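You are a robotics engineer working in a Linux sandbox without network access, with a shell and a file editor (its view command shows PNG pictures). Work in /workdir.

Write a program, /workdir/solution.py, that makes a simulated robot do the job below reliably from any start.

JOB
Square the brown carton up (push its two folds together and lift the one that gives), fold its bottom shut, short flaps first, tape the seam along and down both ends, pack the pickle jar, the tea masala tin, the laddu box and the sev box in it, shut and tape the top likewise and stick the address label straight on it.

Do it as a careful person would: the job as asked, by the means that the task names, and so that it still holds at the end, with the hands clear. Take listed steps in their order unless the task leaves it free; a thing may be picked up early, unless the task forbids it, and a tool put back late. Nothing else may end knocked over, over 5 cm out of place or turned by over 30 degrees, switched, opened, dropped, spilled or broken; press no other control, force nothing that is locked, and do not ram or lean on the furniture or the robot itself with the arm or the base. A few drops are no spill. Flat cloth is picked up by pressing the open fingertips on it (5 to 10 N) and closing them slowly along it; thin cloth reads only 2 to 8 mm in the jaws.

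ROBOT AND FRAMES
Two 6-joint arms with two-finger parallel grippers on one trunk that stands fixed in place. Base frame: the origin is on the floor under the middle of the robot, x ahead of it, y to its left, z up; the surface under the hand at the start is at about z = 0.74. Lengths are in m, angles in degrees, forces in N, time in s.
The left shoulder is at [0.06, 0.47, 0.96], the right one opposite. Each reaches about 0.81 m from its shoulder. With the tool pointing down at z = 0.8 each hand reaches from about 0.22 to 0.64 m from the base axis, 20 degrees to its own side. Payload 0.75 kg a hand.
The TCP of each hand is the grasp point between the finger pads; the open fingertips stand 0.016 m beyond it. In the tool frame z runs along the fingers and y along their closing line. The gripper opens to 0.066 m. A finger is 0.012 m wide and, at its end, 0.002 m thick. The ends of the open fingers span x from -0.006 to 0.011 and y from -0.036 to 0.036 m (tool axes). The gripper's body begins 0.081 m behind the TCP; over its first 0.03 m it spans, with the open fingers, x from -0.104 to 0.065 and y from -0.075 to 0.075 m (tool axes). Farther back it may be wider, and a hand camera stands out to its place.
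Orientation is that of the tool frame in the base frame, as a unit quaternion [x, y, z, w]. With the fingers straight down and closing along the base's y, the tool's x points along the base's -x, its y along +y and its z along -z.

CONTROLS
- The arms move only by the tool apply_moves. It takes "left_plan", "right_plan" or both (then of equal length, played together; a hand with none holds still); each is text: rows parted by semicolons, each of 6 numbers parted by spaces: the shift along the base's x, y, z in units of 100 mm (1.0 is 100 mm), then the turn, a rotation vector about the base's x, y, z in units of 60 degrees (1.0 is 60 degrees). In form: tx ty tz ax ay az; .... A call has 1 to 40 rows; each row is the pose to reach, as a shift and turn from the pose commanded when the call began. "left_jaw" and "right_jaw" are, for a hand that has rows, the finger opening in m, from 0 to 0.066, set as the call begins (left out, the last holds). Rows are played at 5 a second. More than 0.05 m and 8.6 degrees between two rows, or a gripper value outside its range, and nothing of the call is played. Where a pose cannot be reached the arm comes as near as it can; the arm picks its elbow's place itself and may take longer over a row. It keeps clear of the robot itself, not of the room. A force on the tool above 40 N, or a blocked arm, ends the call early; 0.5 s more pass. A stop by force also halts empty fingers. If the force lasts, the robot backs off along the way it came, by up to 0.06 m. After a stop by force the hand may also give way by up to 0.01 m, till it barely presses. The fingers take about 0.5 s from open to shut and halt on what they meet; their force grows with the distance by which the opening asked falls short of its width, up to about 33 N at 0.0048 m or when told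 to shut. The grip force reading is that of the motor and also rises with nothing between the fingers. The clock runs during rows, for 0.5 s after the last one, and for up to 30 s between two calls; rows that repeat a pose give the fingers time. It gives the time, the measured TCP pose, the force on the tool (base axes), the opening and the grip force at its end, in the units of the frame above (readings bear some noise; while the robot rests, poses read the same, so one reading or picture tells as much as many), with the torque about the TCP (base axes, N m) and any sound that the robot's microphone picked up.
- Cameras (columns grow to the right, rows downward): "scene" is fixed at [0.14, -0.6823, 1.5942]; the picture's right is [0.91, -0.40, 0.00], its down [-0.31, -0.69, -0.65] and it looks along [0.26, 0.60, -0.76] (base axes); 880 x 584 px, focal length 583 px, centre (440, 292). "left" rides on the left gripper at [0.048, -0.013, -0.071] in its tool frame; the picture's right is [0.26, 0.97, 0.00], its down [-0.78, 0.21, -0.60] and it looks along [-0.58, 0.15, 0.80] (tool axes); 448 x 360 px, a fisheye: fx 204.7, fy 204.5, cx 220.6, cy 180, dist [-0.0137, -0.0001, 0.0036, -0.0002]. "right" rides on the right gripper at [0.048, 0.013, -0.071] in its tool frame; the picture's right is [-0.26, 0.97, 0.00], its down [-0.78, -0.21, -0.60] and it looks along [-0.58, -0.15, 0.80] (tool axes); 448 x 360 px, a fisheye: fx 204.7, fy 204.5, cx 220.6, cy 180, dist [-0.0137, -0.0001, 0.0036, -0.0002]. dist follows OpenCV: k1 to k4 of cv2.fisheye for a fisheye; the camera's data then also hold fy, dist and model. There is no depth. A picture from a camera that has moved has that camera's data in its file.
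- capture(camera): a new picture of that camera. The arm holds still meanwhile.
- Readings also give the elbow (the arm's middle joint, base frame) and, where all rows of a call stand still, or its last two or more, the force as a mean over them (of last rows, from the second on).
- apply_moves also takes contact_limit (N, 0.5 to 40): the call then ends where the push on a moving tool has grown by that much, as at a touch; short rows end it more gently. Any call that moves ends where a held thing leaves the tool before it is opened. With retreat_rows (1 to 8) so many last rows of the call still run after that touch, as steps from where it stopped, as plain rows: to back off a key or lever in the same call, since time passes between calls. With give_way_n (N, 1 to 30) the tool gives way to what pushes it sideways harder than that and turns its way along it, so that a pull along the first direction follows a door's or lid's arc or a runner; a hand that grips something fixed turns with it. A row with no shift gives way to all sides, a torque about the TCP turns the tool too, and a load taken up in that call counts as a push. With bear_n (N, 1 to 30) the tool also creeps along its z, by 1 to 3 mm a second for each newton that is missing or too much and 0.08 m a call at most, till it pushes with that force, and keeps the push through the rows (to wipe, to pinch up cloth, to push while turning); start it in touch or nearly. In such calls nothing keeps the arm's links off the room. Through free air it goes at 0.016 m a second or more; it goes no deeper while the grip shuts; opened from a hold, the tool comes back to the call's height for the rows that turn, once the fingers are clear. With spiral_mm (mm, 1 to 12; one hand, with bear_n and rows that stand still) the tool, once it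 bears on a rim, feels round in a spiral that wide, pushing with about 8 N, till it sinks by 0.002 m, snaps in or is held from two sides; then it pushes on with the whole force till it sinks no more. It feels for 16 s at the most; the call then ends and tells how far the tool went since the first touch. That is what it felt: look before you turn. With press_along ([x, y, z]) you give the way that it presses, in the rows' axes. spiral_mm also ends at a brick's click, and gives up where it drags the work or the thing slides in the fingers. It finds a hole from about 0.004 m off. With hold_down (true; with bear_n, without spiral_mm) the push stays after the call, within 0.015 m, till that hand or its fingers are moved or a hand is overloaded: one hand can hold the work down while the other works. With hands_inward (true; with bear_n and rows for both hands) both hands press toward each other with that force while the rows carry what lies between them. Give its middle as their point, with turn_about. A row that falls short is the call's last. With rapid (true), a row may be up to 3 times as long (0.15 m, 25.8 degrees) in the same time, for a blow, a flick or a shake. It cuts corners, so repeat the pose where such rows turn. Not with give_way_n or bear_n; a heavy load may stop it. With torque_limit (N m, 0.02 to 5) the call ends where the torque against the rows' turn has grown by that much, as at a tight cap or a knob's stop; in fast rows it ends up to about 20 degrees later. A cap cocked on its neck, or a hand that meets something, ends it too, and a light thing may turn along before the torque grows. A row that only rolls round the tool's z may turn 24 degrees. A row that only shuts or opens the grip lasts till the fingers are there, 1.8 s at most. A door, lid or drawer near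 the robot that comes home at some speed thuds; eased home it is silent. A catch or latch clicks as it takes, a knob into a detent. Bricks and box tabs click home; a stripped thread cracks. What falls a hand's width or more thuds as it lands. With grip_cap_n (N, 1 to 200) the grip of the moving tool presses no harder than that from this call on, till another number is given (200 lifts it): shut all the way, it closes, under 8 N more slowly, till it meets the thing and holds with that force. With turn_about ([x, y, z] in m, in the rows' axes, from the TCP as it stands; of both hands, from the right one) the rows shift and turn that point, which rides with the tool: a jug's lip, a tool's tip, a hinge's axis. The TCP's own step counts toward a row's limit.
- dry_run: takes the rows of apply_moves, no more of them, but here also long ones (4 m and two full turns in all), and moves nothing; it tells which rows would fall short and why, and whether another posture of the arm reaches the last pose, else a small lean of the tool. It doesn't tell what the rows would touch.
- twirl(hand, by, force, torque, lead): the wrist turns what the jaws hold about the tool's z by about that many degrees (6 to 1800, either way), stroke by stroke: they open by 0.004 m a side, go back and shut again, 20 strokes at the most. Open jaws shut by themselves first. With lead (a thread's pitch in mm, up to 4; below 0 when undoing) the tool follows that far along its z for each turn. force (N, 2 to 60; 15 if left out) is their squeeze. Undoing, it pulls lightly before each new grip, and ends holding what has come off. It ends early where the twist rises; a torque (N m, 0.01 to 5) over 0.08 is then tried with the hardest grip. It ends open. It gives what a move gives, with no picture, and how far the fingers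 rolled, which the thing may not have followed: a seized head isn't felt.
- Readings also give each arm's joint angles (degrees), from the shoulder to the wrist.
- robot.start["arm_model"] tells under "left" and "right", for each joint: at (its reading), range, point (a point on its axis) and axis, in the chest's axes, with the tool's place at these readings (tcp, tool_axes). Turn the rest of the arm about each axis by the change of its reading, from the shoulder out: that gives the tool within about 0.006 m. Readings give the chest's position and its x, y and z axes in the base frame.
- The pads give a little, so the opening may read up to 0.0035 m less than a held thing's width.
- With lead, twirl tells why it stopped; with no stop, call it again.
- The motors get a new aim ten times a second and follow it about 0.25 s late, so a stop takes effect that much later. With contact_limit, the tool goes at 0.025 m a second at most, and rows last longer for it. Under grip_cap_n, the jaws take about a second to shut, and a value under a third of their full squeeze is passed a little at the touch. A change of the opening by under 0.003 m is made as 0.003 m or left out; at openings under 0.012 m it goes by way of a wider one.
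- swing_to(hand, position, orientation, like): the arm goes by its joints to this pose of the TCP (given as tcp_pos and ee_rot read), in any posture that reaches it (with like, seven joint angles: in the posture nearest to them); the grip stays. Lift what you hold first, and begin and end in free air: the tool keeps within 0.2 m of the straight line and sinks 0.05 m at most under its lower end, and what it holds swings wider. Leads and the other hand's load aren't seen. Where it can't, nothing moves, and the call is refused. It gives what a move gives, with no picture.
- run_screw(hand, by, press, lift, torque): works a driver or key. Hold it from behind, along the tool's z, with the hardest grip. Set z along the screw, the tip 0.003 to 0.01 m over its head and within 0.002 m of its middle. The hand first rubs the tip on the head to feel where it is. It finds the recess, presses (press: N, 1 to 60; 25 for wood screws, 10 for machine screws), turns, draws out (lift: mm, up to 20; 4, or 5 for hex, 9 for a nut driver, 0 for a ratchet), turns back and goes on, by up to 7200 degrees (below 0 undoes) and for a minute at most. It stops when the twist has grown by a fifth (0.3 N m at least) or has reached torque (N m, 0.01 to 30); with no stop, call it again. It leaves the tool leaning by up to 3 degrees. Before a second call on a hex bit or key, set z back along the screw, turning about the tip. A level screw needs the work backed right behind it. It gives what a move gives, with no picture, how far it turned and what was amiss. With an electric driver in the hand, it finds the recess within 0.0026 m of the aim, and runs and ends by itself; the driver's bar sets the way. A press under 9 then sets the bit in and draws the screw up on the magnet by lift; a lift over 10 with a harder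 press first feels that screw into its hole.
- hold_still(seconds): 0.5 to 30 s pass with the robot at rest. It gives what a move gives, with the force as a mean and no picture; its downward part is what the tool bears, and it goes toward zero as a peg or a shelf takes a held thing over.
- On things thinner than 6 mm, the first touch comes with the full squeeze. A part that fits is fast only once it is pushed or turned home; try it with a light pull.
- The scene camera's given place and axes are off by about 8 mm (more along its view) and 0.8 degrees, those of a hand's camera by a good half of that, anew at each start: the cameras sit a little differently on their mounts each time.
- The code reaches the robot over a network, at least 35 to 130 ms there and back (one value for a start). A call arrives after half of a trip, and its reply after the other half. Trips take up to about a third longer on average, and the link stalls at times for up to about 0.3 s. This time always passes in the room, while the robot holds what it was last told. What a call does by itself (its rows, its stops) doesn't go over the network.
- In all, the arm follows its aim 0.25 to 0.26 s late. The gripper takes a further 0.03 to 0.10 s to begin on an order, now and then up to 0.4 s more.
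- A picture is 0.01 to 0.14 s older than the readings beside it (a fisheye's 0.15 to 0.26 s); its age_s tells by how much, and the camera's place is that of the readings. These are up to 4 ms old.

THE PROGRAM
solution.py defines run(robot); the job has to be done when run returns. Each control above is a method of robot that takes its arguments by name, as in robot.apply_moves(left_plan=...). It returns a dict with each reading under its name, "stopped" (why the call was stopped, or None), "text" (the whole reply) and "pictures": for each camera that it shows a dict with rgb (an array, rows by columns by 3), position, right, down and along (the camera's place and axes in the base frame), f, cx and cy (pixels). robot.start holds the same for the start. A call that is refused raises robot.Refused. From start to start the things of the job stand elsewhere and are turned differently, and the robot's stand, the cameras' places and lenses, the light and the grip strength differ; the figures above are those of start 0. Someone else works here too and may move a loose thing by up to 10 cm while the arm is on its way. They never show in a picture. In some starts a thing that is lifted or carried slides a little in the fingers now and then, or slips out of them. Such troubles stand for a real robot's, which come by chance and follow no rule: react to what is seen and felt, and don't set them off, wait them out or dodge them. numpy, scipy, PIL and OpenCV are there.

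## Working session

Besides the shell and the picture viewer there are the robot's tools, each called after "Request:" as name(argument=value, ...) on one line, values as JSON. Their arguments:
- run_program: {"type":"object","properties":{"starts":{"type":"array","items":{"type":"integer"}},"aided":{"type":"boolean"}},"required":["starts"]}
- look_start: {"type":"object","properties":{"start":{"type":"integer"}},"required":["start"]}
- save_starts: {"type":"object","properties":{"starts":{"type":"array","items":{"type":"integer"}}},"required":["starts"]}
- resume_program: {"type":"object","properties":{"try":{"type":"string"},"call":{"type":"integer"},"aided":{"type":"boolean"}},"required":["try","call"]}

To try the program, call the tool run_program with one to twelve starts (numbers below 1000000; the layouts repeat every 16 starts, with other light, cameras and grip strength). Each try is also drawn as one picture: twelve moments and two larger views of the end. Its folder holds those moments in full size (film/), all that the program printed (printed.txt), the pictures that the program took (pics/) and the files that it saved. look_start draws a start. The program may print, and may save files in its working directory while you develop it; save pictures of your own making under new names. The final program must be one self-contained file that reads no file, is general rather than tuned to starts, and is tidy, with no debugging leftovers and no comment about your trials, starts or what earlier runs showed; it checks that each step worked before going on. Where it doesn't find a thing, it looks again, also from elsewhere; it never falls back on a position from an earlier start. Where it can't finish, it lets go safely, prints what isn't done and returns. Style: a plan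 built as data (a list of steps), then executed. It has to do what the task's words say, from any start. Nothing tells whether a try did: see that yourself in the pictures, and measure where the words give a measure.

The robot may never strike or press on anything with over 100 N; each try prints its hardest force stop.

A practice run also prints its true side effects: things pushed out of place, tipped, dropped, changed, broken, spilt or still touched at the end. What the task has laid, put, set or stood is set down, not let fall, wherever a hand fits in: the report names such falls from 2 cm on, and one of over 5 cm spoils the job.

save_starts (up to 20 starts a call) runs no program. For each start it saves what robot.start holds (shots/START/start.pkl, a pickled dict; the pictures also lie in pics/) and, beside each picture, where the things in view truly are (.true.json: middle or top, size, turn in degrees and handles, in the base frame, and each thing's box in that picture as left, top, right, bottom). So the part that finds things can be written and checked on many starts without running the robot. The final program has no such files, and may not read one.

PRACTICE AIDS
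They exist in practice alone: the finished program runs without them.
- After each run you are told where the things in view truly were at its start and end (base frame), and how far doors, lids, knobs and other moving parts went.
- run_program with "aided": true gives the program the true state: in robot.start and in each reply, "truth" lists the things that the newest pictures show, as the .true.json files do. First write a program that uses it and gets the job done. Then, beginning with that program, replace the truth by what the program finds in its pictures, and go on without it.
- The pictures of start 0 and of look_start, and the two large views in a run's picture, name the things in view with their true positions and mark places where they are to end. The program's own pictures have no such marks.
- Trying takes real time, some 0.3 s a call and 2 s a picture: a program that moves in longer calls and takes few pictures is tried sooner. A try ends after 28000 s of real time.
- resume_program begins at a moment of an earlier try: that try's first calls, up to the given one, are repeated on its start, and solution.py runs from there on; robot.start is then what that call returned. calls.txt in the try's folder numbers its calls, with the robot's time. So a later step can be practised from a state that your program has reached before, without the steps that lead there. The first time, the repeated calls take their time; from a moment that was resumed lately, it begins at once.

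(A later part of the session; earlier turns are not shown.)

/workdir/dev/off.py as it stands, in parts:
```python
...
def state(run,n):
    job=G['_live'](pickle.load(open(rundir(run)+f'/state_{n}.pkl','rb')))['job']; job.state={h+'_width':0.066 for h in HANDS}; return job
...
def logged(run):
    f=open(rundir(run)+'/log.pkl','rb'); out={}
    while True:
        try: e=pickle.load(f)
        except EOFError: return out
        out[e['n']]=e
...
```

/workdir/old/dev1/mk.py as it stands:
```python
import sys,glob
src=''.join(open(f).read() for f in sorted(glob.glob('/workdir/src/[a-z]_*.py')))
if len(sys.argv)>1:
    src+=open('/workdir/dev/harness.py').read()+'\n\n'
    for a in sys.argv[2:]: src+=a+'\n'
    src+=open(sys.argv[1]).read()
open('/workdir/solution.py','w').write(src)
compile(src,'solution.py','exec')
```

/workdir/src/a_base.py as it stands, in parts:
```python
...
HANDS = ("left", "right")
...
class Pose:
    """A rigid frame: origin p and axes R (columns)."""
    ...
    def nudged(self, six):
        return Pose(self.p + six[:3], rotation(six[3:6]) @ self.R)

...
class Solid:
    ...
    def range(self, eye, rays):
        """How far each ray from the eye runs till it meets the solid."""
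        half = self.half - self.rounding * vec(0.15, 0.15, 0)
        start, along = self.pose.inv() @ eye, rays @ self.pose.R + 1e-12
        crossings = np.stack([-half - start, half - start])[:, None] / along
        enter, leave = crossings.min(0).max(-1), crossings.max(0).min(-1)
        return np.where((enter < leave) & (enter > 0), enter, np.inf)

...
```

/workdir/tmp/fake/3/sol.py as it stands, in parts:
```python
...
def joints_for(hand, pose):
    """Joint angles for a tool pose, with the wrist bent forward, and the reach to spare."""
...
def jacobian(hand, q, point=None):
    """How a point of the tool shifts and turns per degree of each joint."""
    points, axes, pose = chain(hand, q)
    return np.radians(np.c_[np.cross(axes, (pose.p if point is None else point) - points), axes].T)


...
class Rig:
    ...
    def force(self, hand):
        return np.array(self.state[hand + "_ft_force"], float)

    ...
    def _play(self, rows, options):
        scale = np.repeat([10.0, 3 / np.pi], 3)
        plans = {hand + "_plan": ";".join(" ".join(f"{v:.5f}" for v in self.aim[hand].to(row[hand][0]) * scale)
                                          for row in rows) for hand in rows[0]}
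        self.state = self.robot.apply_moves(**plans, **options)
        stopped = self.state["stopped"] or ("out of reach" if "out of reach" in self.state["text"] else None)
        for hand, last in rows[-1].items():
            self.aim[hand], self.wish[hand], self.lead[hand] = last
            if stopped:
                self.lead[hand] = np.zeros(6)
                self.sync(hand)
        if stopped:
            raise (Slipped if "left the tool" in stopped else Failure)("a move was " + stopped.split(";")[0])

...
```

```bash
cd /workdir && cat dev/lg; cat dev/harness.py; cat dev/mk.py; cat dev/off.py
```

```text
#!/bin/bash
# lg RUN [START] : condensed log
for d in /workdir/runs/$(printf %03d $((10#$1)))_start${2:-*}; do echo "# $(basename $d)"; grep -v "${V:- mv\|vantage}" $d/log.txt | cut -c1-${W:-170}; done


# ================= dev harness (not in the final program)
import pickle, json, time, traceback, os, sys
np.set_printoptions(precision=4, suppress=True, linewidth=200)
OPT = globals().get('OPT', {})
FAKE = globals().get('FAKE')


class Spy:
    def __init__(self, robot):
        self._r, self.start, self.Refused = robot, robot.start, robot.Refused
        self.n = OPT.get('call', 0); self.last = robot.start
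        self.truth = {t['name']: t for t in robot.start.get('truth', [])}; self.fresh = []
        self.f = open('log.pkl', 'wb'); self.tag = ''

    def __getattr__(self, name):
        def call(**kw):
            self.n += 1
            r = getattr(self._r, name)(**kw)
            if 'time_s' in r and 'left_tcp_pos' in r: self.last = r
            self.fresh = r.get('truth', []) or []
            for t in self.fresh: self.truth[t['name']] = t
            pickle.dump(dict(n=self.n, name=name, kw=kw, reply={k: v for k, v in r.items() if k != 'pictures'}, tag=self.tag,
                             state={k: v for k, v in self.last.items() if k not in ('pictures', 'text', 'truth', 'arm_model')}), self.f)
            self.f.flush()
            if r.get('stopped'): LOG(f'  [{self.n}] stopped:', r['stopped'])
            if r.get('heard'): LOG(f'  [{self.n}] heard', r['heard'])
            return r
        return call


_logf = None


def LOG(*a):
    global _logf
    if _logf is None: _logf = open('log.txt', 'w')
    print(' '.join(str(x) for x in a).replace('np.float64', '').replace('np.int64', '').replace('0000000001', '').replace('00000', ''), file=_logf, flush=True)


def _plain(o):
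    if isinstance(o, Carton): return {'__carton__': [float(x) for x in o]}
    if isinstance(o, dict): return {k: _plain(v) for k, v in o.items()}
    if isinstance(o, (list, tuple)): return type(o)(_plain(v) for v in o)
    if hasattr(o, '__dict__') and type(o).__name__ in globals() and not isinstance(o, np.ndarray):
        d = {k: _plain(v) for k, v in o.__dict__.items() if k not in ('robot', 'state', 'colours', 'murk', 'evidences', 'views')}
        return {'__cls__': type(o).__name__, **d, **({'evidences': {}} if isinstance(o, View) else {})}
    return o


def _live(o):
    if isinstance(o, dict):
        if '__carton__' in o: return Carton(*o['__carton__'])
        d = {k: _live(v) for k, v in o.items() if k != '__cls__'}
        if '__cls__' in o:
            if 'cylinder' in d: d['rounding'] = d['half'][0] if d.pop('cylinder') else 0.0
            obj = object.__new__(globals()[o['__cls__']]); obj.__dict__.update(d); return obj
        return d
    if isinstance(o, (list, tuple)): return type(o)(_live(v) for v in o)
    return o


def keep(kind, n, **things):
    if FAKE: return
    os.makedirs('v', exist_ok=True); pickle.dump(_plain(things), open(f'v/{n:04d}_{kind}.pkl', 'wb'))


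_oldview = Rig.view


def _view(self, camera):
    v = _oldview(self, camera); v.n = self.robot.n; v.camera = camera
    v.truth = list(self.robot.fresh)
    if not FAKE:
        os.makedirs('v', exist_ok=True); pickle.dump(_plain(v), open(f'v/{self.robot.n:04d}_{camera}.pkl', 'wb'))
    return v


Rig.view = _view


def true_carton(T, guess):
    """Carton in the canonical frame nearest to guess, from a truth list; also the tilt that it can't express."""
    T = {t['name'].replace('brown carton', '').strip(): t for t in T if 'brown carton' in t['name']}
    th = T['left wall']['now'] if 'left wall' in T else 180 - T['back wall']['now'] if 'back wall' in T else None
    if th is None: return None, 0
    c, s = cos_sin(th)
    W = {'front': vec(-0.07 * c, 0.07 * s + 0.002, 0), 'back': vec(0.07 * c, -0.07 * s - 0.002, 0),
         'left': vec(-0.105 - 0.002 * s, -0.002 * c, 0), 'right': vec(0.105 + 0.002 * s, 0.002 * c, 0)}
    out = []
    for n, t in T.items():
        w = n.split()
        if n == '': out.append((W['front'], t['centre']))
        elif w[-1] == 'wall': out.append((W[w[0]], t['centre']))
        elif w[-1] == 'flap': out.append((W[w[0]] + Z * (0.048 if w[0] in ('front', 'back') else 0.044) * (1 if w[1] == 'top' else -1), t['pivot']))
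    if len(out) < 4: return None, 0
    a, b = np.array([o[0] for o in out]), np.array([o[1] for o in out])
    R = Rotation.align_vectors(b - b.mean(0), a - a.mean(0))[0].as_matrix(); p = b.mean(0) - R @ a.mean(0)
    if guess.under > 45: end, names = 'top', ('back', 'front', 'left', 'right'); th = 180 - th
    else: end, names = 'bottom', ('front', 'back', 'left', 'right'); R = R @ turn(X, 180)
    roll = np.degrees(np.arctan2(R[2, 1], R[2, 2])); snapped = 90.0 * round(roll / 90)
    flaps = [T.get(f'{n} {end} flap', {}).get('now', g) for n, g in zip(names, guess[4:8])]
    return Carton(p[0], p[1], heading(R[:, 0]), th, *flaps, snapped, guess.under), np.hypot(roll - snapped, np.degrees(R[2, 0]))


def explain(job, hand, legs, beside=None):
    out = []
    for k, leg in enumerate(legs):
        angles, slack = job.ease(hand, leg.poses)
        spare = [joints_for(hand, p)[1] for p in leg.poses]
        out.append((slack, f'L{k} reach@{np.argmin(spare)}' if abs(min(spare) - 0.004 - slack) < 1e-9 else f'L{k} joints {angles.min(0).round()}..{angles.max(0).round()}'))
        balls = job.balls(hand, angles, leg.width)
        for name, solids in job.solids.items():
            if name in leg.ignore: continue
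            f = FINGERS if name in leg.touch else 0
            for s in solids:
                d = s.distance(balls[:, f:, :3]) - balls[:, f:, 3]; i, j = np.unravel_index(d.argmin(), d.shape)
                out.append((d.min(), f'L{k}@{i} ball{j + f} {name}'))
        if beside is not None: out.append((apart(balls[:, None], beside).min() - 0.012, f'L{k} other arm'))
    d, text = min(out)
    return f'<{d * 1000:.0f} {text}>' if d < 0.006 else ''


def caller(): return [f.name for f in traceback.extract_stack() if f.name not in ('caller', 'choose', 'choose_pair', 'best_pair')][-1]


def troubled(job, e):
    tb = traceback.extract_tb(e.__traceback__)[1:]
    return ('  (again)',) if tb[0].name == 'logged' else (f'!! [{job.robot.n}] recovery {job.attempt}', repr(e), [(f.name, f.lineno) for f in tb])


def fmt(c): return '(%.0f %.0f %.1f th%.1f n%.0f f%.0f l%.0f r%.0f R%.0f)' % (c.x * 1000, c.y * 1000, *c[2:9])


_track = track_carton


def track_carton(views, guesses, rigid=False):
    if FAKE: return guesses[0], 1.0
    t0 = time.time(); c, q = _track(views, guesses, rigid)
    T = {t['name']: t for v in views for t in v.truth}
    t, tilt = true_carton(list(T.values()), guesses[0]) if T else (None, 0)
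    keep('track', views[-1].n, views=[f'{v.n:04d}_{v.camera}' for v in views], guesses=list(guesses), rigid=rigid, truth=t, found=c)
    LOG(f'  track [{views[-1].n}] {fmt(c)} q{q:.2f} {time.time() - t0:.1f}s' + (f' true {fmt(t)}' + (f' tilt {tilt:.0f}' if tilt > 2 else '') if t else ''))
    if t and OPT.get('truth') and (q < 0.55 or (np.abs(np.array(c[:9]) - t[:9]) > (0.012, 0.012, 3, 4, 15, 15, 15, 15, 1)).any()):
        LOG('    -> truth used'); return t, 1.0
    return c, q


def true_thing(T, name):
    t = {t['name']: t for t in T}.get('red tape gun' if name == GUN else name)
    if t is None: return None
    P = flat_pose(*t['centre'][:2], t['yaw'] + (90 if name == LABEL else 0), THINGS[name].level)
    return P @ Pose((0.141, -0.05, 0)) if name == GUN else P


_find = find_thing


def find_thing(views, name, near=None, reach=0.12):
    if FAKE: return (near or true_thing(FAKE['world'], name)), 1.0
    t0 = time.time(); P, q = _find(views, name, near, reach)
    t = true_thing([t for v in views for t in v.truth], name)
    keep('find' + name[:3], views[-1].n, views=[f'{v.n:04d}_{v.camera}' for v in views], name=name, near=near, reach=reach, truth=t, found=P)
    LOG(f'  find [{views[-1].n}] {name} {(P.p[:2] * 1000).round(0)} {heading(P.R[:, 0]):.1f} q{q:.2f} {time.time() - t0:.1f}s'
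        + (f' err {((P.p - t.p)[:2] * 1000).round(0)} {wrap(heading(P.R[:, 0]) - heading(t.R[:, 0]), 180):.1f}' if t else ''))
    if t and OPT.get('truth') and (P.gap(Pose(t.p, P.R))[0] > 0.012 or q < 0.45 or name not in (JAR, TIN) and abs(wrap(heading(P.R[:, 0]) - heading(t.R[:, 0]), 180)) > 5):
        return (t if near is None or t.gap(near)[1] < 90 else t @ Pose(R=turn(Z, 180))), 1.0
    return P, q


def true_gun(T, G0):
    t = {t['name']: t for t in T}.get('red tape gun')
    if t is None or not t.get('handles'): return None
    h, c = np.array(t['handles'][0]), np.array(t['centre']); d = G0.R.T @ (c - h)
    R = G0.R @ turn(Y, -np.degrees(np.arctan2(d[2], d[0]))); R = R @ turn(Z, heading(R.T @ (c - h)) - 10.25)
    return Pose((h + c) / 2 - R @ vec(-0.188, 0.0415, 0), R)


_held = find_held


def find_held(view, name, expected, pivot, spread):
    if FAKE: return expected, 1.0
    P, q = _held(view, name, expected, pivot, spread); t = true_gun(view.truth, expected) if name == GUN else None
    keep('held' + name[:3], view.n, views=[f'{view.n:04d}_{view.camera}'], name=name, expected=expected, spread=spread, truth=t, found=P)
    def six(Q): return (Pose().to(expected.inv() @ Q) * np.repeat([1000, 57.3], 3)).round(0)
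    LOG(f'  held [{view.n}] {name} {six(P)} q{q:.2f}' + (f' true {six(t)}' if t else ''))
    return (t, 1.0) if t and OPT.get('truth') else (P, q)


if FAKE:
    bare_spots = lambda job: []
    label_on_carton = lambda job: label_spots(job.carton)[0] if job.robot.tag[:5] == 'press' or 'LAID' in FAKE else FAKE.update(LAID=1)
_move = Rig.move


def _spied(self, *a, **k):
    try: _move(self, *a, **k)
    finally:
        if OPT.get('spy') and not FAKE and self.robot.n >= OPT.get('spy') and self.carton is not None:
            v = self.view('scene'); t, tilt = true_carton(v.truth, self.carton); text = fmt(t) + f' tilt {tilt:.0f}' if t else ''
            if t and self.held.get('right', [0])[0] == GUN:
                E = self.pose('right') @ self.held['right'][1].inv(); g = true_gun(v.truth, E)
                for name, P in (('told', self.goal('right') @ self.held['right'][1].inv()), ('true', g)):
                    if P is not None:
                        P = (t.top if name == 'true' else self.carton.top).inv() @ P
                        text += f' {name} {(P.p * 1000).round(0)} lean {np.degrees(np.arctan2(P.R[0, 0], -P.R[2, 0])):.0f}'
            LOG(f'     spy [{v.n}]', text)


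Rig.move = _spied


def run(robot):
    robot = Spy(robot); first = 0; t0 = time.time()
    if 'call' in OPT:
        S = _live(pickle.load(open(f'/workdir/runs/{OPT["try"]}/state_{OPT["call"]}.pkl', 'rb')))
        job, first = S['job'], OPT.get('first', S['index']); job.robot, job.state = robot, robot.start
        for k, v in Job(robot if FAKE else type('R', (), dict(start={**robot.start, 'pictures': S.get('pictures') or pickle.load(open('/workdir/shots/0/start.pkl', 'rb'))['pictures']}))).__dict__.items(): job.__dict__.setdefault(k, v)
    else:
        job = Job(robot)
    for index in range(first, OPT.get('last', len(PLAN) - 1) + 1):
        words, step, *arguments = PLAN[index]; robot.tag = words
        LOG(f'== {index} {words} [{robot.n}] sim {robot.last["time_s"]:.0f} real {time.time() - t0:.0f}')
        if FAKE and FAKE['before'](job, index): continue
        if not FAKE: pickle.dump(_plain(dict(job=job, index=index)), open(f'state_{robot.n}.pkl', 'wb'))

        def logged(job, *arguments):
            try: step(job, *arguments)
            except Exception as e:
                LOG(f'!! [{robot.n}] attempt {job.attempt}', repr(e), [(f.name, f.lineno) for f in traceback.extract_tb(e.__traceback__)[1:]])
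                if OPT.get('once') or FAKE: raise SystemExit from e
                raise
        try: trouble = carry_out(job, logged, *arguments)
        except SystemExit as e:
            trouble = e
            if not isinstance(e.__cause__, (Failure, robot.Refused)): LOG(traceback.format_exc())
            if not FAKE: job.view('scene')
        if trouble is not None:
            LOG('STOPPED at', index, words)
            if not FAKE and not OPT.get('once'): give_up(job, trouble, index)
            return
    if not FAKE: pickle.dump(_plain(dict(job=job, index=index + 1)), open(f'state_{robot.n}.pkl', 'wb'))
    LOG(f'== END [{robot.n}] sim {robot.last["time_s"]:.0f} real {time.time() - t0:.0f}')
    if 'after' in globals(): after(job)
# mk.py final | mk.py [key=value ...] [file.py]   (keys: try, call, last, truth, once)
import sys,glob,re
def build(args):
    src=''.join(open(f).read() for f in sorted(glob.glob('/workdir/src/[a-z]_*.py')))
    if args==['final']: return re.sub(r'(?m)^ *LOG\(.*\n','',src)
    opt={k:(int(v) if v.isdigit() else v) for k,v in (a.split('=') for a in args if '=' in a)}
    src+=f'\n\nOPT = {opt!r}\n'+open('/workdir/dev/harness.py').read()
    for a in args:
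        if a.endswith('.py'): src+='\n\n'+open(a).read()
    return src
if __name__=='__main__':
    src=build(sys.argv[1:]); compile(src,'solution.py','exec'); open('/workdir/solution.py','w').write(src)
from util import *
import mk
G={'__name__':'x'}; exec(mk.build([]),G); G['LOG']=lambda *a:None; globals().update({k:v for k,v in G.items() if not k.startswith('__')})
def state(run,n):
    job=G['_live'](pickle.load(open(rundir(run)+f'/state_{n}.pkl','rb')))['job']; job.state={h+'_width':0.066 for h in HANDS}; return job
def fakejob(n):
    job=G['_live'](pickle.load(open(f'/workdir/tmp/fake/{n}/job.pkl','rb')))['job']; job.state={h+'_width':0.066 for h in HANDS}; return job
def logged(run):
    f=open(rundir(run)+'/log.pkl','rb'); out={}
    while True:
        try: e=pickle.load(f)
        except EOFError: return out
        out[e['n']]=e
def contacts(job,hand,k=4):
    q=job.joints(hand)+job.errors[hand].values[:6]; b=job.balls(hand,[q])[0]; out=[]
    for name,solids in job.solids.items():
        for s in solids:
            d=s.distance(b[:,:3])-b[:,3]; out.append((round(d.min()*1000),name,int(d.argmin())))
    return sorted(out)[:k]
```

```bash
cd /workdir && for s in 0 2 3 4 5 9 13 14; do echo "--- $s"; awk '/^== 2 /{p=1} /^== 3 /{p=0} p' runs/076_start$s/log.txt | grep -v choose | grep -v "^  track\|^ *fit" | head -32 | cut -c1-200; done 2>&1 | head -150
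```

```text
--- 0
== 2 square the carton up [40] sim 62 real 113
  open 0.0 [((0.019), ((0.0), 0, -1), ''), ((-0.0196), ((0.0), 0, -1), '<-19 L0@1 ball5 tape gun>')]
   mv 41 ('l', [-4, 1, -1, 1, 0, 1], [1, -1, 1]) ('r', [-5, 1, -3, 0, 0, 0], [1, 0, 2])
   mv 44 ('l', [5, -2, 2, -1, -1, 0], [-2, 2, 2]) ('r', [-3, 0, 3, 1, 0, 0], [-3, 1, 4])
   mv 45 ('l', [2, -1, 7, -1, 0, 0], [1, 3, 14]) ('r', [3, 0, 3, 0, 0, 0], [-9, -1, 8])
  level {'left': (0.0006652967043360158), 'right': (-0.0031962961576433857)}
   mv 46 ('l', [-2, 1, -5, 0, 1, 0], [2, -2, -2]) ('r', [2, -1, -1, 0, 0, 0], [0, 0, -2])
   mv 47 ('l', [-1, 0, 0, 0, 0, 0], [4, -2, -3]) ('r', [1, 1, 2, 0, 0, 0], [2, 0, -3])
   mv 48 ('l', [0, 0, 3, 0, 0, 0], [0, 0, 1]) ('r', [1, 1, 4, 1, 0, 0], [0, 4, 7])
   mv 49 ('l', [0, -1, 1, 0, 0, 0], [-3, 2, 2]) ('r', [0, 0, -3, 0, 0, 1], [-4, 0, 4])
   mv 50 ('l', [1, 1, 1, 0, 0, 0], [-3, 3, 3]) ('r', [-1, -1, -2, 0, 1, 0], [-4, -2, 1])
  misses {'left': (0.0014095002459897366), 'right': (-0.001711439550297178)}
   mv 51 ('l', [-1, 2, -1, 0, 1, 0], [2, -2, -2]) ('r', [-2, -2, 0, 0, 1, 0], [4, 3, -2])
   mv 52 ('l', [2, -2, 1, 0, 0, 0], [-3, 2, 2]) ('r', [0, 1, -3, 0, -1, 0], [-3, -2, 2])
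   mv 53 ('l', [0, 1, 0, 1, 0, 0], [-3, 3, 2]) ('r', [0, -1, 1, 0, 0, 0], [-3, -2, 1])
  misses {'left': (-0.0009126173702938001), 'right': (0.0028744639395681393)}
   mv 54 ('l', [-2, 2, -2, 0, 1, 0], [3, -3, -2]) ('r', [0, -2, 2, 0, 1, 0], [3, 2, -2])
   mv 55 ('l', [1, 0, 1, 0, 0, 0], [-3, 3, 2]) ('r', [-1, 0, -3, 0, 0, 0], [1, 0, 1])
   mv 56 ('l', [0, -1, 0, 0, 0, 0], [-3, 2, 2]) ('r', [2, 1, 1, 0, 0, 0], [-4, -2, 0])
  misses {'left': (-0.0006061966797988871), 'right': (0.0005035537233605281)}
   mv 57 ('l', [3, 4, -1, 0, 0, 1], [0, 3, 8]) ('r', [14, -17, 3, -1, -1, -1], [2, -9, -1])
  opened -0.005879304655745705 0.0027881157009649327
   mv 58 ('l', [4, 4, 0, 0, -1, 0], [3, -1, -3]) ('r', [9, 0, 8, 0, -1, -1], [-5, -4, 5])
   mv 59 ('r', [10, -3, 14, 0, -1, -1], [-2, -9, 18])
   mv 60 ('l', [0, -1, -2, 0, 0, 0], [3, -3, -2])
   mv 61 ('l', [3, -2, 7, -1, 0, -1], [3, -1, 1])
   mv 62 ('r', [6, 4, 6, 0, -1, -1], [-2, -1, 3])
   mv 64 ('r', [9, 1, 2, 0, 0, -1], [0, 0, -2])
   mv 65 ('l', [-2, -2, -7, 1, 0, 0], [-3, 3, 0]) ('r', [-3, 0, 1, 0, 0, 1], [4, 2, 1])
  corners {'left': ((-0.20339025841810487), (0, 30, -1)), 'right': ((0.0132304540946601), (12, 15, -1))}
   mv 68 ('l', [2, -2, 7, 0, -1, 0], [4, 0, 1])
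   mv 69 ('r', [1, -2, -2, 0, 2, 0], [-4, -3, -1])
--- 2
== 2 square the carton up [52] sim 88 real 150
  open 0.07 [((0.0089), ((0.0), 30, -1), ''), ((0.0007), ((0.0), 15, -1), '<4 L0@1 ball7 tape gun>')]
   mv 54 ('l', [-4, 1, 6, 1, 0, 0], [2, -3, -3]) ('r', [-3, -2, -5, 0, 0, 0], [-4, -4, 1])
   mv 57 ('l', [5, 0, 1, 0, -1, 0], [-1, 2, 3]) ('r', [-2, -5, -2, 0, 0, 0], [-3, -2, 1])
   mv 58 ('l', [0, -2, 6, 0, -1, 0], [-12, 10, 21]) ('r', [3, 4, 4, 0, 0, 0], [-4, -3, 2])
  level {'left': (-1.6684255447874108e-05), 'right': (-0.0016310856968940746)}
   mv 59 ('l', [-4, 0, -2, 1, 0, 0], [1, -2, -4]) ('r', [2, 5, 4, 0, 0, 0], [0, -1, -2])
   mv 60 ('l', [-1, 1, 1, 0, 0, 0], [1, -2, -4]) ('r', [0, 2, 3, 0, 0, 0], [-1, -1, -2])
   mv 61 ('l', [2, 2, 2, 0, 0, 0], [1, -1, 2]) ('r', [1, -4, -3, 0, 0, 0], [1, 2, 1])
   mv 62 ('l', [2, -3, 1, 0, 0, 0], [-2, 1, 2]) ('r', [-1, 2, 0, -1, 0, 0], [-4, -5, 1])
   mv 63 ('l', [-2, 1, 0, 0, 0, 0], [-2, 1, 2]) ('r', [0, 1, 1, 0, 0, 0], [-3, -3, 2])
  misses {'left': (0.00013389619248904694), 'right': (0.0007285649305156516)}
  [64] stopped: stopped in row 6 (left hand): the force on the tool passed its limit at 42 N (the readings are from after the stop); the commanded pose is now the measured one
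!! [64] attempt 0 Failure('a move was stopped in row 6 (left hand): the force on the tool passed its limit at 42 N (the readings are from after the stop)') [('square_up', 1420), ('open_flat', 1371), (
  (again)
   mv 66 ('l', [0, -2, 1, 0, 0, 0], [1, -3, 3]) ('r', [0, 0, 0, 0, 0, 0], [2, 3, 1])
   mv 67 ('l', [-3, 3, -4, 1, 0, 0], [1, -2, -3]) ('r', [2, -2, 2, 0, 0, 0], [4, 5, 0])
   mv 69 ('l', [4, -4, 3, -1, 0, 1], [0, -1, -1])
   mv 70 ('r', [2, 5, 10, 0, -1, 0], [3, 0, 1])
   mv 71 ('l', [-4, 1, -7, 0, 1, 0], [-1, 0, 2]) ('r', [-2, -1, -11, 0, 1, 0], [-2, -3, 0])
  open 0.06 [((0.0036), ((0.015), 30, -1), ''), ((-0.0017), ((0.015), 15, -1), '<3 L0@1 ball7 tape gun>')]
   mv 75 ('l', [0, 1, 4, 1, 0, 0], [0, 1, 0]) ('r', [0, -2, -2, -1, 0, 0], [-5, -5, 0])
   mv 78 ('l', [5, -1, 3, 0, 0, 1], [0, 1, 2]) ('r', [-1, -3, -2, 0, 0, 0], [0, 0, 1])
   mv 79 ('l', [2, -1, 6, -1, -1, 0], [-14, 14, 25]) ('r', [1, 3, 4, 0, 0, 0], [-6, -7, 4])
  level {'left': (-0.00024131977571295593), 'right': (-0.0016993558171816137)}
   mv 80 ('l', [-4, 1, -3, 0, 0, 0], [2, -1, -4]) ('r', [1, 5, 6, 0, 0, 0], [-1, -1, -2])
   mv 81 ('l', [-1, 0, 0, 0, 0, 0], [1, -1, -3]) ('r', [0, 2, 3, 0, 0, 0], [0, 0, -2])
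   mv 82 ('l', [1, 1, 1, 0, 0, 0], [-1, 0, 2]) ('r', [0, -3, -5, 0, 0, 0], [-2, -1, 1])
   mv 83 ('l', [2, -3, 3, 0, 0, 0], [-2, 4, 5]) ('r', [0, 1, 1, 0, 0, 0], [-6, -5, 1])
   mv 84 ('l', [3, -1, 4, 0, -1, 0], [-8, 7, 16]) ('r', [1, 0, 0, 0, 0, 0], [-5, -5, 2])
  misses {'left': (0.004102489554135724), 'right': (6.311213303711316e-05)}
   mv 85 ('l', [-2, 3, -3, 0, 0, 0], [1, -2, -4]) ('r', [1, 0, 2, 0, 0, 0], [5, 5, -1])
--- 3
== 2 square the carton up [82] sim 120 real 214
  open 0.02 [((0.008), ((-0.015), 0, -1), ''), ((0.0178), ((-0.015), 0, -1), '')]
   mv 83 ('l', [-5, -2, -2, 1, 0, 0], [2, 0, 2]) ('r', [-1, -5, -5, 0, 0, 0], [-4, -3, 0])
   mv 86 ('l', [3, 0, 3, 0, 0, 0], [-3, 2, 2]) ('r', [-2, 0, 0, 0, 0, 0], [0, 1, 2])
   mv 87 ('l', [3, -3, 8, -1, -1, 0], [-1, 3, 11]) ('r', [0, 0, 6, 0, 0, 0], [-15, -7, 18])
  level {'left': (0.0015828394633156107), 'right': (-0.0003300458308408416)}
   mv 88 ('l', [-4, -1, 0, 0, 0, 0], [3, -2, -2]) ('r', [1, 3, 0, 0, 0, 0], [-1, 0, -2])
   mv 89 ('l', [0, 0, 0, 0, 0, 0], [1, -1, -2]) ('r', [0, 2, 2, 0, 0, 0], [0, 0, -2])
   mv 90 ('l', [1, 3, -3, 0, 0, 0], [-3, 2, 2]) ('r', [-1, -2, 0, 0, 0, 0], [1, 1, 2])
   mv 91 ('l', [0, -4, 3, 0, 0, 0], [-2, 2, 1]) ('r', [1, 1, 0, 0, 0, 0], [-3, -2, 1])
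   mv 92 ('l', [1, 0, 2, 0, 0, 0], [-3, 3, 4]) ('r', [-1, 0, 0, 0, 0, 0], [-3, -3, 2])
  misses {'left': (0.0020590328082449316), 'right': (1.1152780831302778e-05)}
   mv 93 ('l', [-1, 1, 1, 0, 0, 0], [4, -2, -2]) ('r', [1, 0, -1, 0, 0, 0], [3, 2, -2])
   mv 94 ('l', [1, -2, -1, 0, 0, 0], [-4, 2, 2]) ('r', [-1, 1, 0, 0, 0, 0], [-3, -2, 1])
   mv 95 ('l', [-1, 2, -1, 0, 0, 0], [-2, 2, 2]) ('r', [-1, 0, 0, 0, 0, 0], [-3, -2, 1])
  misses {'left': (-0.002356868702344972), 'right': (0.00026784574822935614)}
   mv 96 ('l', [0, 2, -1, 0, 1, 0], [4, -3, -2]) ('r', [-1, -2, 1, 0, 0, 0], [3, 2, -3])
   mv 97 ('l', [0, -2, 0, 0, -1, 0], [-2, 2, 2]) ('r', [1, 1, 1, 0, 0, 0], [-3, -2, 2])
   mv 98 ('l', [0, 0, 1, 0, 0, 0], [-4, 3, 4]) ('r', [1, -1, 0, 0, 0, 0], [-3, -2, 2])
  misses {'left': (0.0011075263231483667), 'right': (-0.0003972689782031358)}
   mv 99 ('l', [4, 6, 1, 0, 0, 1], [1, 6, 8]) ('r', [6, -15, -4, -2, 0, -1], [-1, -12, -1])
  opened -0.004638558633581015 -0.003503939429328695
  [100] stopped: stopped in row 12 (right hand): the force on the tool changed by as much as was asked; the commanded pose now lies on the row's line, as far along as the tool got
!! [100] attempt 0 Failure('a move was stopped in row 12 (right hand): the force on the tool changed by as much as was asked') [('square_up', 1420), ('open_flat', 1377), ('follow', 1344), ('_spied', 2
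  (again)
   mv 102 ('l', [-1, 0, 0, 0, 0, 0], [-2, 0, 0]) ('r', [0, 0, 0, 0, 0, 0], [2, 1, 0])
   mv 103 ('l', [-2, -1, 1, 0, 0, 0], [3, -1, -2]) ('r', [0, 0, 0, 0, 0, 0], [-1, 0, -2])
   mv 104 ('l', [4, -3, 6, -1, 0, 0], [3, 0, 1])
   mv 105 ('r', [1, 0, 3, 1, 0, 1], [4, 1, 0])
   mv 106 ('l', [2, -1, -10, 0, 0, 0], [-3, 4, -1]) ('r', [-1, 1, -1, 0, 0, 0], [-2, -2, 1])
  open 0.04 [((-0.0003), ((-0.03), 0, -1), '<4 L0@1 ball27 pickle jar>'), ((0.0163), ((-0.03), 0, -1), '')]
   mv 109 ('l', [-2, 5, 4, 1, 0, 1], [1, 0, 1]) ('r', [-2, -2, -1, -1, 0, 0], [-4, -3, 0])
--- 4
== 2 square the carton up [42] sim 64 real 112
  open 0.08 [((0.0125), ((-0.03), -15, -1), ''), ((0.0068), ((-0.03), 15, -1), '')]
   mv 43 ('l', [-2, -1, 2, 1, -1, 0], [2, -2, -2]) ('r', [0, -2, -1, 0, 0, 0], [-2, -2, 2])
   mv 46 ('l', [3, 1, 1, 0, 0, 0], [-1, 1, 3]) ('r', [0, -2, -1, 0, 0, 0], [1, 1, 2])
   mv 47 ('l', [0, -1, 4, -1, -1, 0], [-4, 9, 14]) ('r', [-1, -2, 8, -1, 0, 0], [-14, -13, 26])
  level {'left': (-0.0017535915757235232), 'right': (0.0015927889965685615)}
   mv 48 ('l', [-5, 1, -2, 1, 1, 0], [3, -2, -3]) ('r', [0, 2, 0, 0, 0, 0], [0, 0, -3])
   mv 49 ('l', [-1, 0, 1, 0, 0, 0], [2, -1, -3]) ('r', [0, 2, 1, 0, 0, 0], [0, 0, -3])
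   mv 50 ('l', [0, 2, 0, 0, 0, 0], [-2, 0, 2]) ('r', [-2, -2, 0, 0, 0, 0], [1, 1, 1])
   mv 51 ('l', [5, -3, 4, -1, -1, 0], [-3, 3, 3]) ('r', [1, 2, 1, 0, 0, 0], [-1, -2, 1])
   mv 52 ('l', [4, 1, 5, 0, -1, 0], [-3, 9, 15]) ('r', [-1, -1, 0, 0, 0, 0], [-2, -3, 0])
  misses {'left': (0.0047274453895989055), 'right': (0.00034819907214378443)}
   mv 53 ('l', [-3, 2, -2, 0, 0, -1], [2, -2, -4]) ('r', [-2, -3, -1, 0, 1, 0], [1, 2, -3])
   mv 54 ('l', [2, -2, 3, 0, -1, 0], [-2, 1, 2]) ('r', [1, 3, 1, 0, -1, 0], [-2, -2, 1])
   mv 55 ('l', [2, 2, 2, 0, 0, 0], [-3, 9, 10]) ('r', [-1, 0, -1, 0, 0, 0], [-2, -2, 2])
  misses {'left': (-0.0013284576758113564), 'right': (-0.001286874717165598)}
   mv 56 ('l', [-3, 2, -3, 0, 1, 0], [3, -2, -2]) ('r', [-1, -4, -2, 0, 1, 0], [2, 2, -2])
   mv 57 ('l', [4, -1, 2, 0, 0, 0], [-3, 2, 2]) ('r', [1, 3, 2, 1, 0, 0], [-2, -3, 2])
   mv 58 ('l', [2, 1, 2, 0, 0, 1], [-4, 8, 11]) ('r', [-1, -1, 0, 0, 0, 0], [-3, -3, 1])
  misses {'left': (-0.0011178985091125915), 'right': (0.0006406372619602863)}
   mv 59 ('l', [2, 1, 1, 0, 0, 1], [3, -1, 7]) ('r', [-1, 1, -2, 0, 1, 0], [0, 0, -3])
  opened 0.0171799419456411 -0.0007065490923493511
!! [59] attempt 0 Failure('the fold did not lift') [('square_up', 1420), ('open_flat', 1376)]
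  (again)
   mv 61 ('l', [1, -3, 3, 0, 0, 0], [3, -5, 7]) ('r', [0, 0, 0, 0, 0, 0], [1, 0, -3])
   mv 62 ('l', [-6, 0, -4, 0, 1, -1], [2, -2, -3]) ('r', [0, 0, 0, 0, 0, 0], [0, 0, -2])
   mv 63 ('l', [4, -4, 3, -1, 0, -1], [0, -1, -2])
   mv 64 ('r', [4, 2, 5, 0, -1, 0], [3, -1, 1])
   mv 65 ('l', [0, 1, -2, 0, 0, 0], [-1, 2, 0]) ('r', [-3, -2, -1, 0, 0, 0], [-2, -3, 0])
  open 0.06 [((0.0125), ((-0.03), -15, -1), ''), ((-0.0052), ((-0.03), 15, -1), '<2 L0@1 ball2 tape gun>')]
   mv 68 ('l', [-2, 3, -1, 1, 0, 0], [0, -1, 2]) ('r', [-1, -1, -3, -1, 0, 0], [0, 0, 1])
   mv 71 ('l', [3, 1, 2, 0, 0, 0], [-4, 1, 2]) ('r', [-1, -1, 1, 0, 0, 0], [0, 0, 1])
--- 5
== 2 square the carton up [54] sim 81 real 139
  open 0.06 [((0.0107), ((-0.03), 0, -1), ''), ((0.0163), ((-0.03), 0, -1), '')]
   mv 55 ('l', [-4, 3, 0, 1, 0, 0], [1, -1, 1]) ('r', [-1, -1, 9, 0, -1, 0], [4, 3, -2])
   mv 58 ('l', [5, 3, 2, 0, 0, 1], [-2, 2, 1]) ('r', [-2, 1, -6, 0, 0, 0], [0, 1, 1])
   mv 59 ('l', [3, -2, 6, -1, -1, 0], [-7, 14, 20]) ('r', [-1, 0, 5, 0, 0, 0], [-6, -2, 21])
  level {'left': (0.00046959683035419086), 'right': (-0.001220718502156326)}
   mv 60 ('l', [-5, -3, 0, 0, 0, -1], [3, -2, -2]) ('r', [2, 4, 3, 0, 0, 0], [-1, -1, -2])
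   mv 61 ('l', [-1, 0, 0, 0, 0, 0], [2, -2, -3]) ('r', [0, 2, 2, 0, 0, 0], [0, 0, -2])
   mv 62 ('l', [-1, 1, -2, 0, 0, 1], [0, 1, 1]) ('r', [-2, -4, -3, 0, 1, 0], [1, 1, 2])
   mv 63 ('l', [4, -2, 1, 0, 0, 0], [-2, 2, 1]) ('r', [2, 2, 1, 0, 0, 0], [-2, -2, 1])
   mv 64 ('l', [1, 1, 1, 0, 0, 0], [-2, 4, 3]) ('r', [-2, 0, 0, 0, 0, 0], [-2, -2, 1])
  misses {'left': (0.0007856586596628468), 'right': (-0.0003348312933105779)}
   mv 65 ('l', [2, 6, 0, 0, 0, 0], [0, 7, 0]) ('r', [6, -9, 0, -1, 0, 0], [1, -9, 0])
  opened 0.0012928806640353045 0.0004564633905196347
   mv 66 ('l', [-1, 5, -1, 1, 1, 0], [2, 1, -3]) ('r', [4, 2, 8, 1, 0, 0], [-4, -6, 9])
   mv 67 ('l', [-2, 5, -3, 0, 1, 0], [3, -1, -4])
   mv 68 ('l', [0, 5, -4, 1, 0, 0], [-4, 5, 0]) ('r', [2, -2, 6, 0, 0, 0], [4, 0, 3])
```

```bash
cd /workdir/dev && cat > t_k.py <<'EOF'
from off import *
import glob,re
rows={h:[] for h in HANDS}
for d in sorted(glob.glob('/workdir/runs/076_start*')):
    run='76_'+d.split('start')[1]
    L=logged(run); states=sorted(int(re.findall(r'state_(\d+)',f)[0]) for f in glob.glob(d+'/state_*.pkl'))
    aim=None
    for n in sorted(L):
        if n-1 in states: aim=dict(state(run,n-1).aim)
        e=L[n]
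        if e['name']!='apply_moves' or aim is None: continue
        if e['reply'].get('stopped') or 'out of reach' in e['reply']['text']: aim=None; continue
        for h in HANDS:
            if h+'_plan' in e['kw']:
                six=np.array(e['kw'][h+'_plan'].split(';')[-1].split(),float)/np.repeat([10.0,3/np.pi],3)
                aim[h]=aim[h].nudged(six)
                s=e['state']; read=Pose(s[h+'_tcp_pos'],Rotation.from_quat(s[h+'_ee_rot']).as_matrix())
                q=joints_for(h,read)[0]; qa=joints_for(h,aim[h])[0]
                J=np.degrees(jacobian(h,q)); tau=J.T@np.r_[s[h+'_ft_force'],s[h+'_torque']]
                rows[h].append(np.r_[np.radians(q-qa),tau,q,np.linalg.norm(s[h+'_ft_force'])])
for h in HANDS:
    A=np.array(rows[h]); print(h,len(A))
    for j in range(6):
        x,y=A[:,j],A[:,6+j]
        k=np.polyfit(x,y,1); r=y-np.polyval(k,x)
        big=A[:,-1]>10; kb=np.polyfit(x[big],y[big],1)
        print(j,k.round(2),'res',r.std().round(3),'sd',y.std().round(3),'big',kb.round(2),(y[big]-np.polyval(kb,x[big])).std().round(3), 'dq max',np.degrees(np.abs(x).max()).round(1))
np.save('/tmp/k.npy',np.array(rows['left']+rows['right']))
EOF
python3 t_k.py
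```

```text
left 727
0 [27.58 -0.13] res 0.652 sd 0.688 big [97.69 -0.41] 1.084 dq max 1.9
1 [33.63 -0.4 ] res 1.635 sd 1.818 big [102.86  -2.44] 2.971 dq max 4.2
2 [25.04 -0.06] res 1.436 sd 1.518 big [91.94 -2.3 ] 2.843 dq max 4.7
3 [1.98 0.  ] res 0.291 sd 0.293 big [30.14  0.01] 0.688 dq max 7.8
4 [0.22 0.1 ] res 0.898 sd 0.898 big [38.54  0.86] 1.382 dq max 3.6
5 [0.13 0.  ] res 0.04 sd 0.04 big [2.79 0.01] 0.074 dq max 8.6
right 732
0 [50.05 -0.06] res 0.625 sd 0.722 big [134.82  -0.45] 0.682 dq max 2.1
1 [29.61 -0.22] res 1.389 sd 1.553 big [103.04  -2.09] 2.274 dq max 4.8
2 [17.5  0.2] res 1.211 sd 1.281 big [94.42 -1.31] 2.07 dq max 9.0
3 [3.34 0.  ] res 0.271 sd 0.278 big [15.5  -0.08] 0.529 dq max 6.6
4 [0.61 0.23] res 0.838 sd 0.838 big [36.41  1.43] 1.331 dq max 6.8
5 [0.54 0.  ] res 0.059 sd 0.06 big [ 4.16 -0.01] 0.096 dq max 6.7
```

```bash
cd /workdir/dev && cat >> t_k.py <<'EOF'
print('diffs')
for h in HANDS:
    A=np.array(rows[h]); D=np.diff(A,axis=0); near=np.abs(D[:,12:18]).max(1)<4
    D=D[near]; print(h,len(D))
    for j in range(6):
        x,y=D[:,j],D[:,6+j]
        w=np.ones(len(x))
        for _ in range(10):
            k=(w*x*y).sum()/(w*x*x).sum(); r=y-k*x; w=1/(1+(r/(np.median(np.abs(r))*2))**2)
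        print(j,round(k,1),'mad',np.median(np.abs(r)).round(3),'sd',y.std().round(3))
A=np.array(rows['left'])
for a in A[14:40]: print(np.degrees(a[:6]).round(2),a[6:12].round(2))
EOF
python3 t_k.py | sed -n '15,80p'; python3 - <<'EOF'
import pickle
f=open('/workdir/runs/076_start3/log.pkl','rb')
while True:
    e=pickle.load(f)
    if e['n']==99: print(e['reply']['text']); print(e['kw']); break
EOF
```

```text
diffs
left 210
0 80.8 mad 0.407 sd 1.059
1 24.3 mad 0.498 sd 2.178
2 97.7 mad 0.505 sd 1.544
3 9.1 mad 0.146 sd 0.317
4 27.8 mad 0.341 sd 1.066
5 0.8 mad 0.026 sd 0.049
right 186
0 35.5 mad 0.28 sd 0.705
1 14.7 mad 0.45 sd 1.923
2 116.7 mad 0.495 sd 1.527
3 2.3 mad 0.102 sd 0.192
4 -3.8 mad 0.325 sd 1.102
5 1.0 mad 0.026 sd 0.06
[ 0.75 -0.96 -0.24 -1.35 -0.35  1.6 ] [-0.03 -0.62 -0.44  0.04  0.01 -0.02]
[ 0.42 -1.13  1.07 -1.01 -0.82  1.35] [ 0.33 -0.2   0.88 -0.05  0.63  0.02]
[ 0.32 -1.38  1.16 -1.42 -1.36  1.63] [-0.3  -0.84  0.64 -0.12  0.36 -0.02]
[ 0.74  1.27  0.1  -1.66 -0.94  1.96] [ 0.21  0.62 -0.39  0.   -0.35 -0.06]
[ 0.3  -1.15  1.16 -0.83 -0.86  1.18] [ 0.47 -0.2   1.    0.01  0.7   0.06]
[ 0.38 -1.28  1.09 -1.97 -1.19  2.44] [ 0.17 -0.01  1.18 -0.11  0.55  0.01]
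[ 0.71  1.34  0.07 -1.67 -0.84  2.08] [-0.06  0.37 -0.89  0.1  -0.6   0.01]
[ 0.12 -1.24  1.33 -0.9  -0.54  1.02] [-0.26 -0.02  1.19 -0.17  0.6  -0.  ]
[ 0.32 -1.21  1.14 -1.51 -1.12  1.9 ] [ 0.37 -0.09  1.04 -0.05  0.55  0.02]
[ 0.21 -0.02  0.25 -1.91 -0.71  2.4 ] [-1.23 -3.64 -1.37  0.1  -0.02  0.04]
[ 0.2   1.13  0.42 -1.5  -1.1   1.6 ] [-0.6   1.1  -0.23 -0.13 -0.42 -0.05]
[ 0.88  1.47  0.09 -1.28 -1.59  1.77] [-0.26  0.2  -1.11  0.08 -0.72 -0.02]
[ 0.34  0.7  -1.05  0.67 -0.16 -0.14] [ 0.07 -0.26 -1.32  0.12 -0.77  0.03]
[ 0.07 -0.37  0.41 -0.15 -0.19  0.12] [ 0.    0.15  1.25 -0.07  0.94 -0.  ]
[ 1.27  0.82 -1.3   0.31  0.06  0.47] [-0.09 -0.03 -1.2  -0.06 -0.87  0.01]
[-0.02 -0.33  0.21 -0.01  0.08 -0.01] [ 0.08  0.01  1.07 -0.06  0.87 -0.02]
[ 0.25 -1.06  1.08 -0.54  0.95 -0.39] [-0.37 -0.38  0.37  0.1   0.62 -0.02]
[ 0.2  -0.7   0.8  -0.48  1.36 -0.78] [-0.67 -0.5   0.66  0.18  0.9  -0.01]
[ 0.13 -0.75  0.24 -0.67  1.18 -0.41] [-0.23 -0.08  0.1   0.01  0.24 -0.  ]
[ 0.12 -0.7   0.24 -0.74  1.2  -0.33] [ 0.88 -2.02 -0.94 -0.32  0.27 -0.03]
[ 0.05 -0.31 -1.28 -1.2   0.97  0.41] [-0.24 -0.53  1.   -0.6   1.31 -0.06]
[-0.01 -0.21 -1.21 -0.95  0.91  0.49] [ 0.5   0.44  1.01 -0.    0.72 -0.03]
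[ 0.03  0.03 -1.45 -0.81  0.92  0.46] [ 0.69  0.68  1.59 -0.05  1.34  0.03]
[-0.42  1.44 -0.94  0.02  0.72  0.19] [-0.66 -0.17 -1.56 -0.17 -0.96  0.01]
[ 0.6  -0.34 -0.23 -0.99 -0.02  0.43] [ 0.24  1.05  1.8  -0.16  1.2   0.02]
[ 0.27  2.18 -0.98 -1.06  0.37  0.96] [-0.57 -0.02 -1.44 -0.12 -1.32 -0.  ]
time_s: 143.2
left_tcp_pos: [0.4147, 0.1019, 0.7622]
left_ee_rot: [0.03, 0.965, -0.261, -0.008]
left_ft_force: [0.6, 6.0, 7.5]
left_torque: [0.01, -0.02, -0.08]
left_width: 0.0
left_grip_force: 21.0
left_joint angles: [36.6, 40.4, 0.0, 95.3, 46.2, 35.8, -3.2]
left_elbow: [0.253, 0.327, 1.1498]
right_tcp_pos: [0.4154, -0.222, 0.8206]
right_ee_rot: [0.018, 0.998, 0.053, -0.033]
right_ft_force: [-0.8, -11.9, -1.3]
right_torque: [-0.18, -0.05, -0.01]
right_width: 0.0659
right_grip_force: 0.7
right_joint angles: [31.6, 27.6, 0.0, 99.1, 8.9, 53.6, 28.4]
right_elbow: [0.2229, -0.3691, 1.1979]
left joints allow a turn about the tool's z of: [170.0, -180.0]
right joints allow a turn about the tool's z of: [140.0, -200.0]
chest position: [-0.0003, -0.0003, 0.9601]
chest axes: [[1.0, 0.0, 0.0002], [0.0, 1.0, 0.0001], [-0.0002, -0.0001, 1.0]]
{'left_plan': '-0.00044 -0.05296 -0.00111 0.00082 0.00004 -0.00002;-0.00062 -0.07573 -0.00160 0.00117 0.00006 -0.00003;-0.00076 -0.09503 -0.00201 0.00147 0.00007 -0.00003;-0.00089 -0.11271 -0.00239 0.00174 0.00008 -0.00003;-0.00095 -0.12129 -0.00257 0.00188 0.00008 -0.00004;-0.00099 -0.12590 -0.00267 0.00195 0.00008 -0.00004;-0.00091 -0.09732 -0.00216 0.00158 0.00087 0.00134;-0.00102 -0.06793 -0.00212 0.00193 0.00465 0.00791;-0.00800 -0.05286 0.00160 0.00279 0.00541 0.00868;-0.00163 -0.05119 0.01813 0.00079 0.00244 0.00897;0.00467 -0.04946 0.03462 -0.00120 -0.00051 0.00924;0.00467 -0.04946 0.03462 -0.00120 -0.00051 0.00924', 'right_plan': '-0.01933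 0.04559 0.01738 -0.00422 0.00959 0.00189;0.03126 0.10175 0.21044 0.01249 -0.01710 0.00259;0.04013 0.12930 0.29783 0.01664 -0.02294 0.00332;0.03831 0.16625 0.34185 0.01685 -0.02248 0.00403;0.03613 0.19011 0.39366 0.01714 -0.02209 0.00477;0.03382 0.20841 0.44849 0.01747 -0.02172 0.00554;0.03142 0.21962 0.50514 0.01782 -0.02140 0.00630;0.02901 0.23080 0.56179 0.01817 -0.02109 0.00708;0.02661 0.24195 0.61843 0.01852 -0.02077 0.00787;0.02419 0.25308 0.67507 0.01886 -0.02046 0.00867;0.02178 0.26418 0.73171 0.01919 -0.02016 0.00950;0.02178 0.26418 0.73171 0.01919 -0.02016 0.00950'}
```

```bash
cd /workdir/dev && cat > t_k.py <<'EOF'
from off import *
import glob,re
rows={h:[] for h in HANDS}
def rd(s,h): return Pose(s[h+'_tcp_pos'],Rotation.from_quat(s[h+'_ee_rot']).as_matrix())
for d in sorted(glob.glob('/workdir/runs/076_start*')):
    k=d.split('start')[1]; run='76_'+k
    L=logged(run); s0=pickle.load(open(f'/workdir/shots/{k}/start.pkl','rb'))
    aim={h:rd(s0,h) for h in HANDS}
    for n in sorted(L):
        e=L[n]
        if e['name']!='apply_moves': continue
        if e['reply'].get('stopped') or 'out of reach' in e['reply']['text']: break
        for h in HANDS:
            if h+'_plan' in e['kw']:
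                six=np.array(e['kw'][h+'_plan'].split(';')[-1].split(),float)/np.repeat([10.0,3/np.pi],3)
                aim[h]=aim[h].nudged(six)
                s=e['state']; read=rd(s,h)
                q=joints_for(h,read)[0]; qa=joints_for(h,aim[h])[0]
                J=np.degrees(jacobian(h,q)); tau=J.T@np.r_[s[h+'_ft_force'],s[h+'_torque']]
                rows[h].append(np.r_[np.radians(q-qa),tau,q,np.linalg.norm(s[h+'_ft_force']),int(k),n])
for h in HANDS:
    A=np.array(rows[h]); print(h,len(A))
    for j in range(6):
        x,y=A[:,j],A[:,6+j]
        k=np.polyfit(x,y,1); r=y-np.polyval(k,x)
        big=A[:,18]>8; kb=np.polyfit(x[big],y[big],1)
        print(j,k.round(2),'res',r.std().round(3),'sd',y.std().round(3),'big',kb.round(2),(y[big]-np.polyval(kb,x[big])).std().round(3), 'dq max',np.degrees(np.abs(x).max()).round(1))
A=np.array(rows['right'])
for a in A[(A[:,19]==5)&(A[:,20]>55)&(A[:,20]<75)]: print(a[20],np.degrees(a[:6]).round(2),a[6:12].round(2))
np.save('/tmp/k.npy',np.array(rows['left']+rows['right']))
EOF
python3 t_k.py
```

```text
left 727
0 [40.84 -0.02] res 0.634 sd 0.688 big [111.97  -0.04] 0.832 dq max 1.8
1 [35.04 -0.46] res 1.647 sd 1.818 big [84.52 -2.03] 3.104 dq max 3.6
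2 [34.19 -0.31] res 1.376 sd 1.518 big [63.15 -1.54] 2.497 dq max 4.8
3 [ 1.52 -0.01] res 0.292 sd 0.293 big [16.82 -0.05] 0.614 dq max 4.9
4 [-1.7  0.1] res 0.898 sd 0.898 big [-2.49  0.54] 1.437 dq max 3.6
5 [0.46 0.  ] res 0.04 sd 0.04 big [2.   0.01] 0.063 dq max 5.1
right 732
0 [48.95  0.21] res 0.621 sd 0.722 big [133.03   0.4 ] 0.77 dq max 2.3
1 [27.57  0.01] res 1.387 sd 1.553 big [83.57 -1.04] 2.291 dq max 4.2
2 [16.31  0.18] res 1.21 sd 1.281 big [11.21  0.19] 2.244 dq max 7.8
3 [ 1.25 -0.02] res 0.277 sd 0.278 big [12.98 -0.24] 0.551 dq max 9.7
4 [-3.59  0.27] res 0.834 sd 0.838 big [11.05  0.95] 1.426 dq max 6.8
5 [0.42 0.01] res 0.059 sd 0.06 big [4.59 0.03] 0.134 dq max 9.5
58.0 [-0.28 -1.76  1.23  1.05 -0.41 -1.47] [ 0.38 -0.46 -0.21  0.15  0.08  0.01]
59.0 [-0.17 -2.51  1.56  1.01  0.2  -0.88] [ 0.68 -7.02 -1.32  0.33  1.61 -0.  ]
60.0 [-0.41  0.44  1.78  0.62 -0.78 -0.76] [-0.04  0.95  0.76 -0.1   0.13 -0.03]
61.0 [-0.34  0.41  1.41  0.78 -0.36 -0.76] [-0.21  0.85  0.49 -0.1  -0.04  0.01]
62.0 [-0.3  -1.9   1.48  0.95 -0.39 -1.09] [ 0.22 -0.81 -0.75  0.1  -0.1  -0.  ]
63.0 [-0.51 -1.75  2.1   0.8  -0.38 -0.83] [-0.15  0.22  0.97 -0.1   0.5  -0.01]
64.0 [-0.4  -1.94  2.62  0.66 -1.16 -1.07] [-0.01  0.29  1.21 -0.14  0.69 -0.05]
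65.0 [-1.58  0.62  1.87 -0.21 -0.1  -0.98] [-3.23  0.91  2.02 -1.38  0.98 -0.04]
66.0 [-0.66 -2.26  1.33  0.49  0.1  -0.07] [-0.49 -4.01 -0.73 -0.08  1.09  0.  ]
68.0 [-0.43 -0.02  0.46  0.32  0.08 -0.  ] [-1.32 -1.37 -1.71 -0.14 -0.77  0.02]
69.0 [-1.11 -3.28  0.7   0.09  0.8   0.33] [-2.51 -9.95 -3.09 -0.22  1.84  0.26]
72.0 [-0.26 -1.92  2.11  1.43 -0.71 -1.09] [ 0.63 -1.81 -0.39  0.21  0.47 -0.03]
74.0 [-0.26  0.92  1.2   1.02 -0.1  -0.67] [-0.37  0.91  0.49 -0.23 -0.16  0.  ]
```

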